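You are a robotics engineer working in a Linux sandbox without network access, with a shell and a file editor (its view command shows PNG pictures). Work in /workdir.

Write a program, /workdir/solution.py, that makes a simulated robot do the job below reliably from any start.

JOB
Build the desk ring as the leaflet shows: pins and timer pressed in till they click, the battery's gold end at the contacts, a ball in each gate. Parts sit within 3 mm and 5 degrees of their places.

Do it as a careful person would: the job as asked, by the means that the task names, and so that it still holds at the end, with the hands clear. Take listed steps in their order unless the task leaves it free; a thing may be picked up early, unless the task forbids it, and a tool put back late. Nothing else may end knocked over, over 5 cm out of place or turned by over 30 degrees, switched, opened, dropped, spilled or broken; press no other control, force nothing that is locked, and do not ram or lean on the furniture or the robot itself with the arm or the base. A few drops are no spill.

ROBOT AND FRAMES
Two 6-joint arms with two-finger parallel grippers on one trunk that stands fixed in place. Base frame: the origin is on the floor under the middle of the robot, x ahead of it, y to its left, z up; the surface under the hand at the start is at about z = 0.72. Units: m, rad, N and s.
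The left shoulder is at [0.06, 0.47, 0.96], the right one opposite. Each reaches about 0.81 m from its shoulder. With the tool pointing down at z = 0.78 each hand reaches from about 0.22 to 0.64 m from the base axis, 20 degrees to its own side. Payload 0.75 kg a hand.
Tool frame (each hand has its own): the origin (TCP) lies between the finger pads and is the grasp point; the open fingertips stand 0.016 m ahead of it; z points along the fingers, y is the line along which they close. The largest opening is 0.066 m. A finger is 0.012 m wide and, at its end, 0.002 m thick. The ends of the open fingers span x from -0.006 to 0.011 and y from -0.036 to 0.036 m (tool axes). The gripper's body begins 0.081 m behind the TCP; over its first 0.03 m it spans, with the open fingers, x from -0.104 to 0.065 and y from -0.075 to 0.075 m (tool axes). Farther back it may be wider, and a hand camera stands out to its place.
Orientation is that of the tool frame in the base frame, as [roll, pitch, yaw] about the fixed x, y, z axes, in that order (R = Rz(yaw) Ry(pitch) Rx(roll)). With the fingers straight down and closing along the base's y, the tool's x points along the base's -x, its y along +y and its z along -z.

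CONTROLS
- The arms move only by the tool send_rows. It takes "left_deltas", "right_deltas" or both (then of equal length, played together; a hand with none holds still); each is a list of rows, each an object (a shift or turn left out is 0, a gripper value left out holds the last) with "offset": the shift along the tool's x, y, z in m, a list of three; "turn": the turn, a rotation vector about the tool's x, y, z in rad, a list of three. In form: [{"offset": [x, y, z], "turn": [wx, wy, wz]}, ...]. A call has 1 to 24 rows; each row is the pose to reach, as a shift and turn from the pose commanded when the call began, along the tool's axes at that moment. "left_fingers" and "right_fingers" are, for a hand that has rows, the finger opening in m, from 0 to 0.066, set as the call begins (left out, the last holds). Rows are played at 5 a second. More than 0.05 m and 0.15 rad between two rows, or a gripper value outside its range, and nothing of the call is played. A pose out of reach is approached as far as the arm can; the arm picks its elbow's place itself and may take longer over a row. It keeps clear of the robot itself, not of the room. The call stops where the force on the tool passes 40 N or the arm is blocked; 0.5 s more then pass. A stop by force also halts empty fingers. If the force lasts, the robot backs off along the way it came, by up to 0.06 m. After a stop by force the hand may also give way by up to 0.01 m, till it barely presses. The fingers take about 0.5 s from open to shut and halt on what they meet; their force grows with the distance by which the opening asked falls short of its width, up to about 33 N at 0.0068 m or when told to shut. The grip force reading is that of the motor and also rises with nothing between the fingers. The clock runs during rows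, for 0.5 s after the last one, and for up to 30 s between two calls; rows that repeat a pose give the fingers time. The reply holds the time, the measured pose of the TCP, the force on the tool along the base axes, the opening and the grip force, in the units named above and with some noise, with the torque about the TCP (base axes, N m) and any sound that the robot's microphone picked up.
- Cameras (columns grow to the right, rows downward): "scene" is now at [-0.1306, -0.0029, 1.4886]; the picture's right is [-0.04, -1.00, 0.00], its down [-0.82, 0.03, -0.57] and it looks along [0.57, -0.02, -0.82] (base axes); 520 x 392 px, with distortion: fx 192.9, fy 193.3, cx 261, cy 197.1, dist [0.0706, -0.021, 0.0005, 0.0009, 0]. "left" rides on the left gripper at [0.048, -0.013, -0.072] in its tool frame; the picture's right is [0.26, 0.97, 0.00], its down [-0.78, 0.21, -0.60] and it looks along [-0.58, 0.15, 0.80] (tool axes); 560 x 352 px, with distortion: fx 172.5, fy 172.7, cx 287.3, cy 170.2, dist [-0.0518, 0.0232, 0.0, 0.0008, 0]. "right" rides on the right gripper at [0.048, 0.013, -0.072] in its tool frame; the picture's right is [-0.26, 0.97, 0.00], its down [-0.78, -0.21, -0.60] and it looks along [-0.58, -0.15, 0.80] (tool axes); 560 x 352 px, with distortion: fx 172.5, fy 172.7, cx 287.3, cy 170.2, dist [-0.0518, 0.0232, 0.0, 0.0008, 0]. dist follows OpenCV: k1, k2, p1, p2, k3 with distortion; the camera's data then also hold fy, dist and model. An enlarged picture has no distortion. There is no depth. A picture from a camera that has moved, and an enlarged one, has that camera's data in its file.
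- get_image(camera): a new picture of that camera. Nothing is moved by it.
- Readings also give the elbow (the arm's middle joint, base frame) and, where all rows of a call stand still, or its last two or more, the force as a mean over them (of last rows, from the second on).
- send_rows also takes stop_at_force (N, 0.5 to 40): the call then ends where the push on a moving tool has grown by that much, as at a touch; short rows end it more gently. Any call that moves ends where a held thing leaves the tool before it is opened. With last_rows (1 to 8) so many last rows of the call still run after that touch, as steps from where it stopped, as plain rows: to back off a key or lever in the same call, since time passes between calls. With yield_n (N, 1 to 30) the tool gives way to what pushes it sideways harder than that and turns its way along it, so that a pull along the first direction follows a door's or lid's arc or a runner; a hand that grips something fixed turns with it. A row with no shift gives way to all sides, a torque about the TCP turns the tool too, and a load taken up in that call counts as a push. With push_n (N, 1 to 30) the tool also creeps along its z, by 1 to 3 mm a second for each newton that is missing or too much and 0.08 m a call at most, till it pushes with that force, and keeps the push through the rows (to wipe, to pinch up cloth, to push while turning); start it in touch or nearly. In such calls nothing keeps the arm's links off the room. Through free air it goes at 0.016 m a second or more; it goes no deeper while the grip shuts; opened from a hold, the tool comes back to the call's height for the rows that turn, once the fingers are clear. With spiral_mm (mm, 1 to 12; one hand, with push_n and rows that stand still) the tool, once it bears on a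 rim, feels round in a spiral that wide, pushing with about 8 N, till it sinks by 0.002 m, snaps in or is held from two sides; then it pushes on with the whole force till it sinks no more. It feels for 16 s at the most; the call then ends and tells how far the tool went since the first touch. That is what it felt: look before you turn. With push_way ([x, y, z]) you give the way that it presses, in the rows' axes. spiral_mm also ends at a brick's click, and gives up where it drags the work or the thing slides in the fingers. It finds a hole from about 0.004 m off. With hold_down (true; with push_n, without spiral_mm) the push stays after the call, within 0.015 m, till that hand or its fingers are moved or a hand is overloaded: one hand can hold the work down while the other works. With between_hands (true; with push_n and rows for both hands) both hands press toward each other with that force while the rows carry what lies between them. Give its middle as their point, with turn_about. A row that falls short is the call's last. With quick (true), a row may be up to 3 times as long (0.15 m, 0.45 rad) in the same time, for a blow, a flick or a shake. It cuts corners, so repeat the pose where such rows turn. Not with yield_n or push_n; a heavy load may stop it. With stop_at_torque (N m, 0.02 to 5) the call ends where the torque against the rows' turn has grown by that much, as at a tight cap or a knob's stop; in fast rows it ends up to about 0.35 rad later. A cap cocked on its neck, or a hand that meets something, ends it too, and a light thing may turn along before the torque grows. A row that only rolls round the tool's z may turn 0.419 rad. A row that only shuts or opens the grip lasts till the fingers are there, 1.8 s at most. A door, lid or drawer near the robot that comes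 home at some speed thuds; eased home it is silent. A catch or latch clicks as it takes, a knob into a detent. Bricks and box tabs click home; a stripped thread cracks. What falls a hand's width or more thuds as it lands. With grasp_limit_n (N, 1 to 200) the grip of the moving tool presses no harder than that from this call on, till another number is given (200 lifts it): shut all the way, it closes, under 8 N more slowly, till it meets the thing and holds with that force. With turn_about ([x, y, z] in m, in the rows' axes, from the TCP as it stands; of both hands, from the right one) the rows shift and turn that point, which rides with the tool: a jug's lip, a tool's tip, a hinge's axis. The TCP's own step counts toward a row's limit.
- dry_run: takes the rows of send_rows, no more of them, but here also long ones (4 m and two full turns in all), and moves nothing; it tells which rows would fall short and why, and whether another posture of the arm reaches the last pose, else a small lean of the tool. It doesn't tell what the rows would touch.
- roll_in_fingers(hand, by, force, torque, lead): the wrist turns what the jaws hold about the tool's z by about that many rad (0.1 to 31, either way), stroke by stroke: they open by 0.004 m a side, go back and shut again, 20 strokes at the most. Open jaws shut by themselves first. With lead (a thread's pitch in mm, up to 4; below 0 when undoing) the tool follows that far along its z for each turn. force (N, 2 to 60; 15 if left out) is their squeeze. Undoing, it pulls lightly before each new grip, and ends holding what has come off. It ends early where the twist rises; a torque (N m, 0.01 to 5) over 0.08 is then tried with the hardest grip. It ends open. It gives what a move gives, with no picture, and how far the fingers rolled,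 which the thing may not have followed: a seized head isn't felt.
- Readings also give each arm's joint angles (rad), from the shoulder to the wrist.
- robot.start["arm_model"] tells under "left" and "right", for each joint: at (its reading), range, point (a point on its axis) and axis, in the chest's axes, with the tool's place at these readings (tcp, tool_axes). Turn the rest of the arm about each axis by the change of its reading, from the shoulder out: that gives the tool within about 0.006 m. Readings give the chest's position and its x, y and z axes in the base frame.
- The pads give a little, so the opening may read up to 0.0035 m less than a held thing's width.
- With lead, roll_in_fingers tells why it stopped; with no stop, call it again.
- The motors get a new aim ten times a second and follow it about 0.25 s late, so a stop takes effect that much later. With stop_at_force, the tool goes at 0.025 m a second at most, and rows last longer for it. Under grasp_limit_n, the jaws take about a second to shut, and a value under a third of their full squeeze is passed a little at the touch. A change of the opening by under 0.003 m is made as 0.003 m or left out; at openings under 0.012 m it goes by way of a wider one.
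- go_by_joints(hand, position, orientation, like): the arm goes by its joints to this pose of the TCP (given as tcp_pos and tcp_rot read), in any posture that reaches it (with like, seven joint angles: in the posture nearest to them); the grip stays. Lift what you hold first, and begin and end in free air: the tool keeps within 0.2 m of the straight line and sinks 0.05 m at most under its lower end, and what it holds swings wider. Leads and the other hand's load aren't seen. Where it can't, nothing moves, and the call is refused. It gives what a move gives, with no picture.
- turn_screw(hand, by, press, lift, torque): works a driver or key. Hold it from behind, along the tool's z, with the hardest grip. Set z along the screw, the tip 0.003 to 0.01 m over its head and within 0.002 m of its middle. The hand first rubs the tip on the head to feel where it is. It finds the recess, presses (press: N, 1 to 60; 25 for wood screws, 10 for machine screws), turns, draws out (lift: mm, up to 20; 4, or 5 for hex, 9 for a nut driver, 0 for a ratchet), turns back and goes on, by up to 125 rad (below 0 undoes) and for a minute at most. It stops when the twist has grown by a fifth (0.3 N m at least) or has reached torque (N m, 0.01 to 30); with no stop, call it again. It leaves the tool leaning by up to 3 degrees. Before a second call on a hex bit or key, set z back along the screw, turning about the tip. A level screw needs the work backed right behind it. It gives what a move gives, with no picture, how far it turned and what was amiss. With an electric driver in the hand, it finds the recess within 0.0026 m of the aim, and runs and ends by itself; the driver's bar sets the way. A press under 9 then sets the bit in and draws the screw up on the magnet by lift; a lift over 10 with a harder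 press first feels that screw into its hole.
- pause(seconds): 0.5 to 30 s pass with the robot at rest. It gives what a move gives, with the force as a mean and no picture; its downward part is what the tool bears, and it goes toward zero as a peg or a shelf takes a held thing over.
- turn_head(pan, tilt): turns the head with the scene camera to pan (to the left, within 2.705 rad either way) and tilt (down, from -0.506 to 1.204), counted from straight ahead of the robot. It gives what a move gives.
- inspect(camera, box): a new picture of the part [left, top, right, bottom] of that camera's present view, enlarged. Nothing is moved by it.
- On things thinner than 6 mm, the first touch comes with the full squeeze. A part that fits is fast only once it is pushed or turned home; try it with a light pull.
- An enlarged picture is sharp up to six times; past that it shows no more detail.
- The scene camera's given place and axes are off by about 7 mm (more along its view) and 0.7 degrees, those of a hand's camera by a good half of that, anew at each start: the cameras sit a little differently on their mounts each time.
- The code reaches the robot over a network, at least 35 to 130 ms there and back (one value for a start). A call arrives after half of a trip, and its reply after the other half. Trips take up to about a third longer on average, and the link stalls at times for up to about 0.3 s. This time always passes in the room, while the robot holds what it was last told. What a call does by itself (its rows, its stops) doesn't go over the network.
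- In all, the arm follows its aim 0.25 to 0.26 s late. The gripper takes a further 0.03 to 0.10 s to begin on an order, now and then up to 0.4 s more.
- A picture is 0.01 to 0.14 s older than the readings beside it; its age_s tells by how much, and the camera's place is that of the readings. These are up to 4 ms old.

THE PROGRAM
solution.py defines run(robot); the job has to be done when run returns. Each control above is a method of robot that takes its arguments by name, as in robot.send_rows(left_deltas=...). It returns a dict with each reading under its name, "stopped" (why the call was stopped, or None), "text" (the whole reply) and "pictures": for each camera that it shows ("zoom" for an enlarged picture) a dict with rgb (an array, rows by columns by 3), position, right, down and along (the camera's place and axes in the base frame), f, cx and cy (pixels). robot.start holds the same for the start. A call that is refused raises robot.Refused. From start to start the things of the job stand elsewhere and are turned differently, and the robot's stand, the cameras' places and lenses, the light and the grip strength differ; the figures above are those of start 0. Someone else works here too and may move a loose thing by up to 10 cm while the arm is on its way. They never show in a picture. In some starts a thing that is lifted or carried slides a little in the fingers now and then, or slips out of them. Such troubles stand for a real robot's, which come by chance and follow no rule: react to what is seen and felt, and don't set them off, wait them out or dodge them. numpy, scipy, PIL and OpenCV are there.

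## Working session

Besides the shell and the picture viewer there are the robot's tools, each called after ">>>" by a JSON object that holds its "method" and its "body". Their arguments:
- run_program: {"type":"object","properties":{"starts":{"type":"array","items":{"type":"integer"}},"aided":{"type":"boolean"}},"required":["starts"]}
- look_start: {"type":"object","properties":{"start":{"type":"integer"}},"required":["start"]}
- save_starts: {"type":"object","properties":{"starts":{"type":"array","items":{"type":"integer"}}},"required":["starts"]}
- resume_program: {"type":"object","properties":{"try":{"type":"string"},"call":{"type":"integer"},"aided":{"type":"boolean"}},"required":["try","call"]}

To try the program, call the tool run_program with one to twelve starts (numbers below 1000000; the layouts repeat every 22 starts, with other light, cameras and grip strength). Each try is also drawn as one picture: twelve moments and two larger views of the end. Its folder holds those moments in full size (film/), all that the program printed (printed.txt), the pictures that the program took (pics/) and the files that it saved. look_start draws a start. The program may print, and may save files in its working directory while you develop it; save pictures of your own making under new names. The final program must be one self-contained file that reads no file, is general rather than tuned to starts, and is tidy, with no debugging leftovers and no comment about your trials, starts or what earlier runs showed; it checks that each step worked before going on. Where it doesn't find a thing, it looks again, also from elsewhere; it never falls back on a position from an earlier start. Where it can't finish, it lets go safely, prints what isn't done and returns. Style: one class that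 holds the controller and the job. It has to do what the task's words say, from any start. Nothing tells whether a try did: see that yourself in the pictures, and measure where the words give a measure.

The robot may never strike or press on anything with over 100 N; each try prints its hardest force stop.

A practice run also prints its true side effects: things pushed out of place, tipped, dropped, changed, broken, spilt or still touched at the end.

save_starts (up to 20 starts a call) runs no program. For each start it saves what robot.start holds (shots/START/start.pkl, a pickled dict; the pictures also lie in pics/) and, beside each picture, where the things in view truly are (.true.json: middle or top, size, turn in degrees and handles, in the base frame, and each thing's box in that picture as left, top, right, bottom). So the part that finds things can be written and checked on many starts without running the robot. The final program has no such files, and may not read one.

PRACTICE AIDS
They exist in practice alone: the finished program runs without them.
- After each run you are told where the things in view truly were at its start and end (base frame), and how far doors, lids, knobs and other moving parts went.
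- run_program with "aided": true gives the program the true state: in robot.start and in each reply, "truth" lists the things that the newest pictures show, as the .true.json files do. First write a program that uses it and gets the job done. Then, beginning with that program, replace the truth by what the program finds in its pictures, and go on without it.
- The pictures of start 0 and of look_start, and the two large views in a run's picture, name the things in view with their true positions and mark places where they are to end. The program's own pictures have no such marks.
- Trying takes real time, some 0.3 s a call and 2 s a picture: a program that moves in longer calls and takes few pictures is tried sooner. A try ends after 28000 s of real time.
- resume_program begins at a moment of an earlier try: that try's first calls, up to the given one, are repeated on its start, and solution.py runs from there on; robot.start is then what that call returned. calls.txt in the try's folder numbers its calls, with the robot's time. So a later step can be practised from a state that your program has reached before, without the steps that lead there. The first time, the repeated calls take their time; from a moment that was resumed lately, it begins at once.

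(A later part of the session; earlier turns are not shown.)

View /workdir/tmp/m.png

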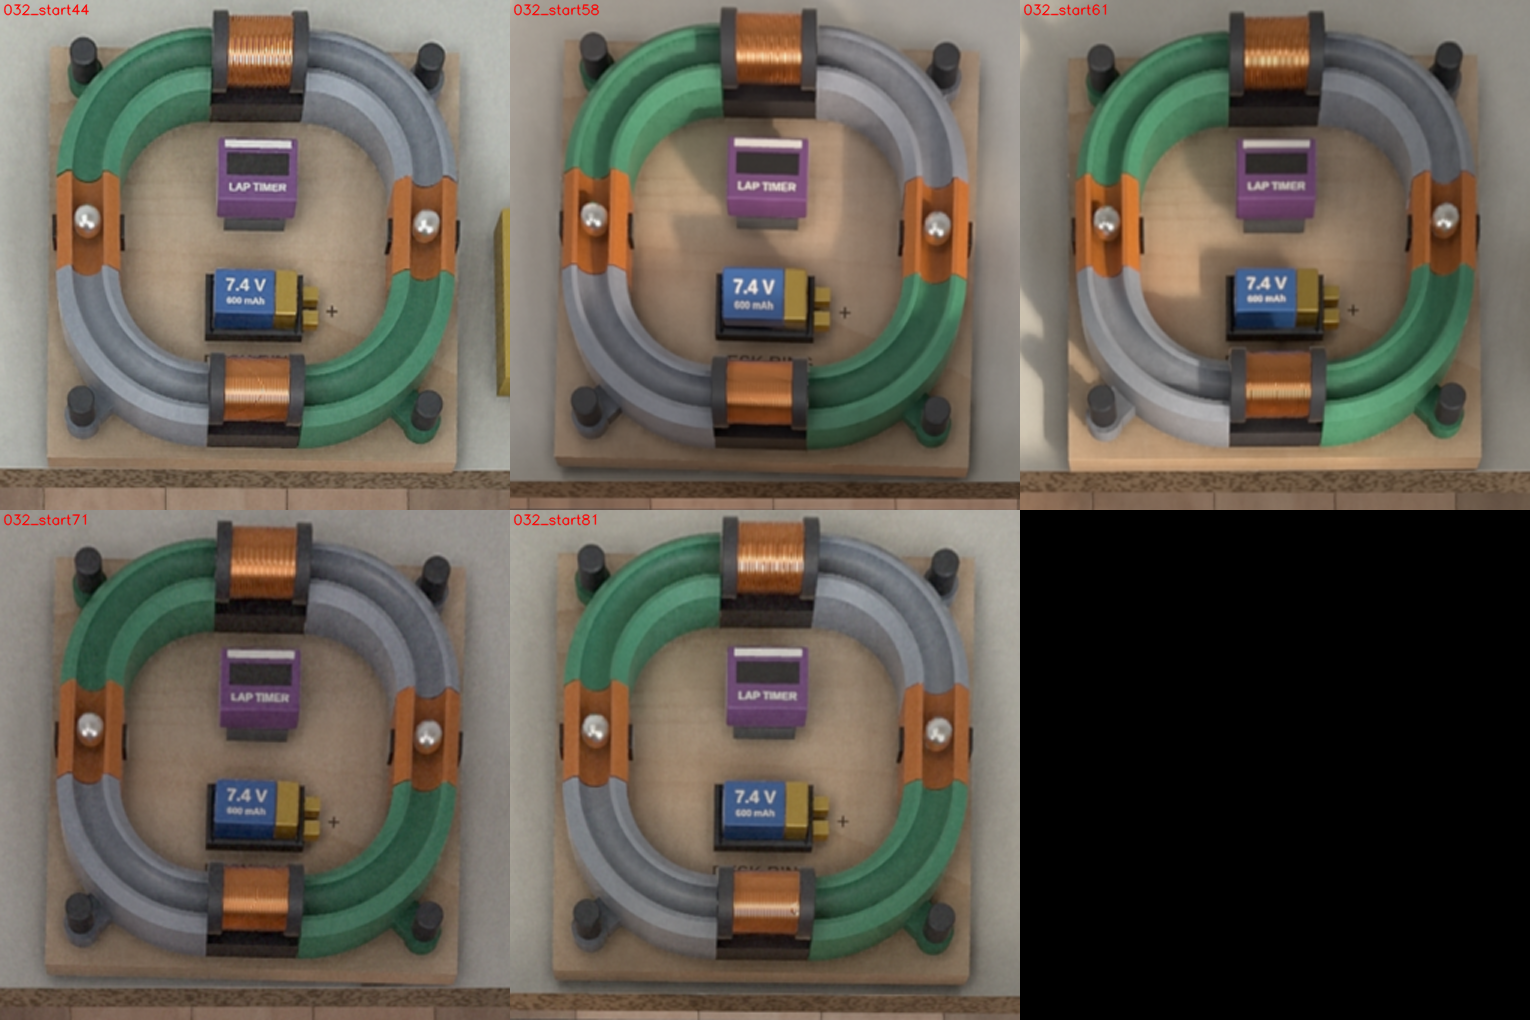

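View /workdir/tmp/m.png

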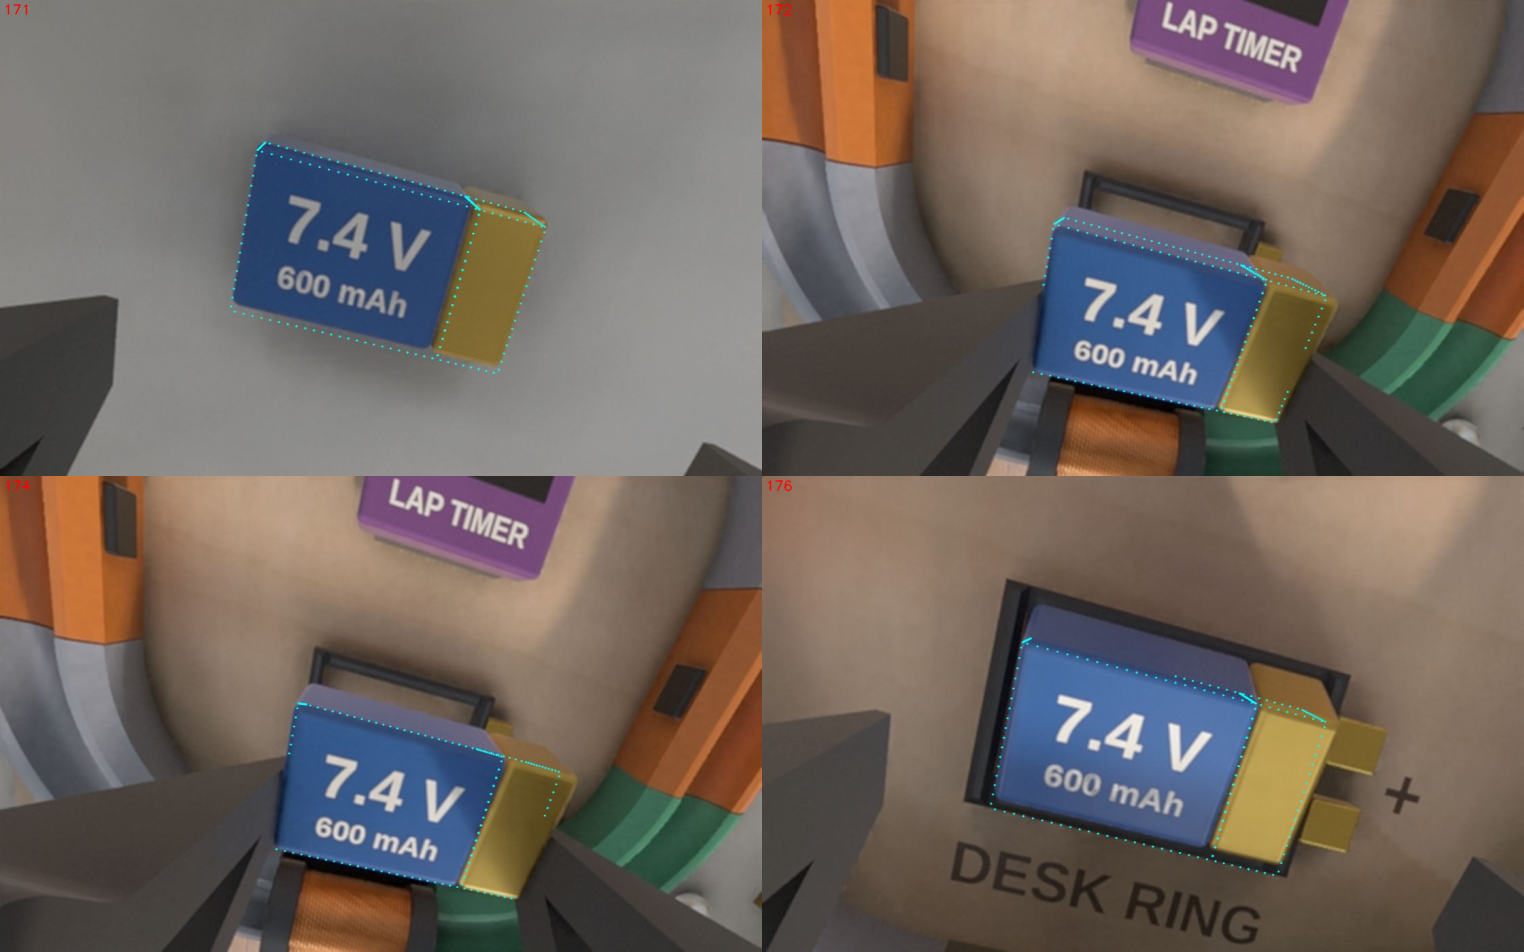

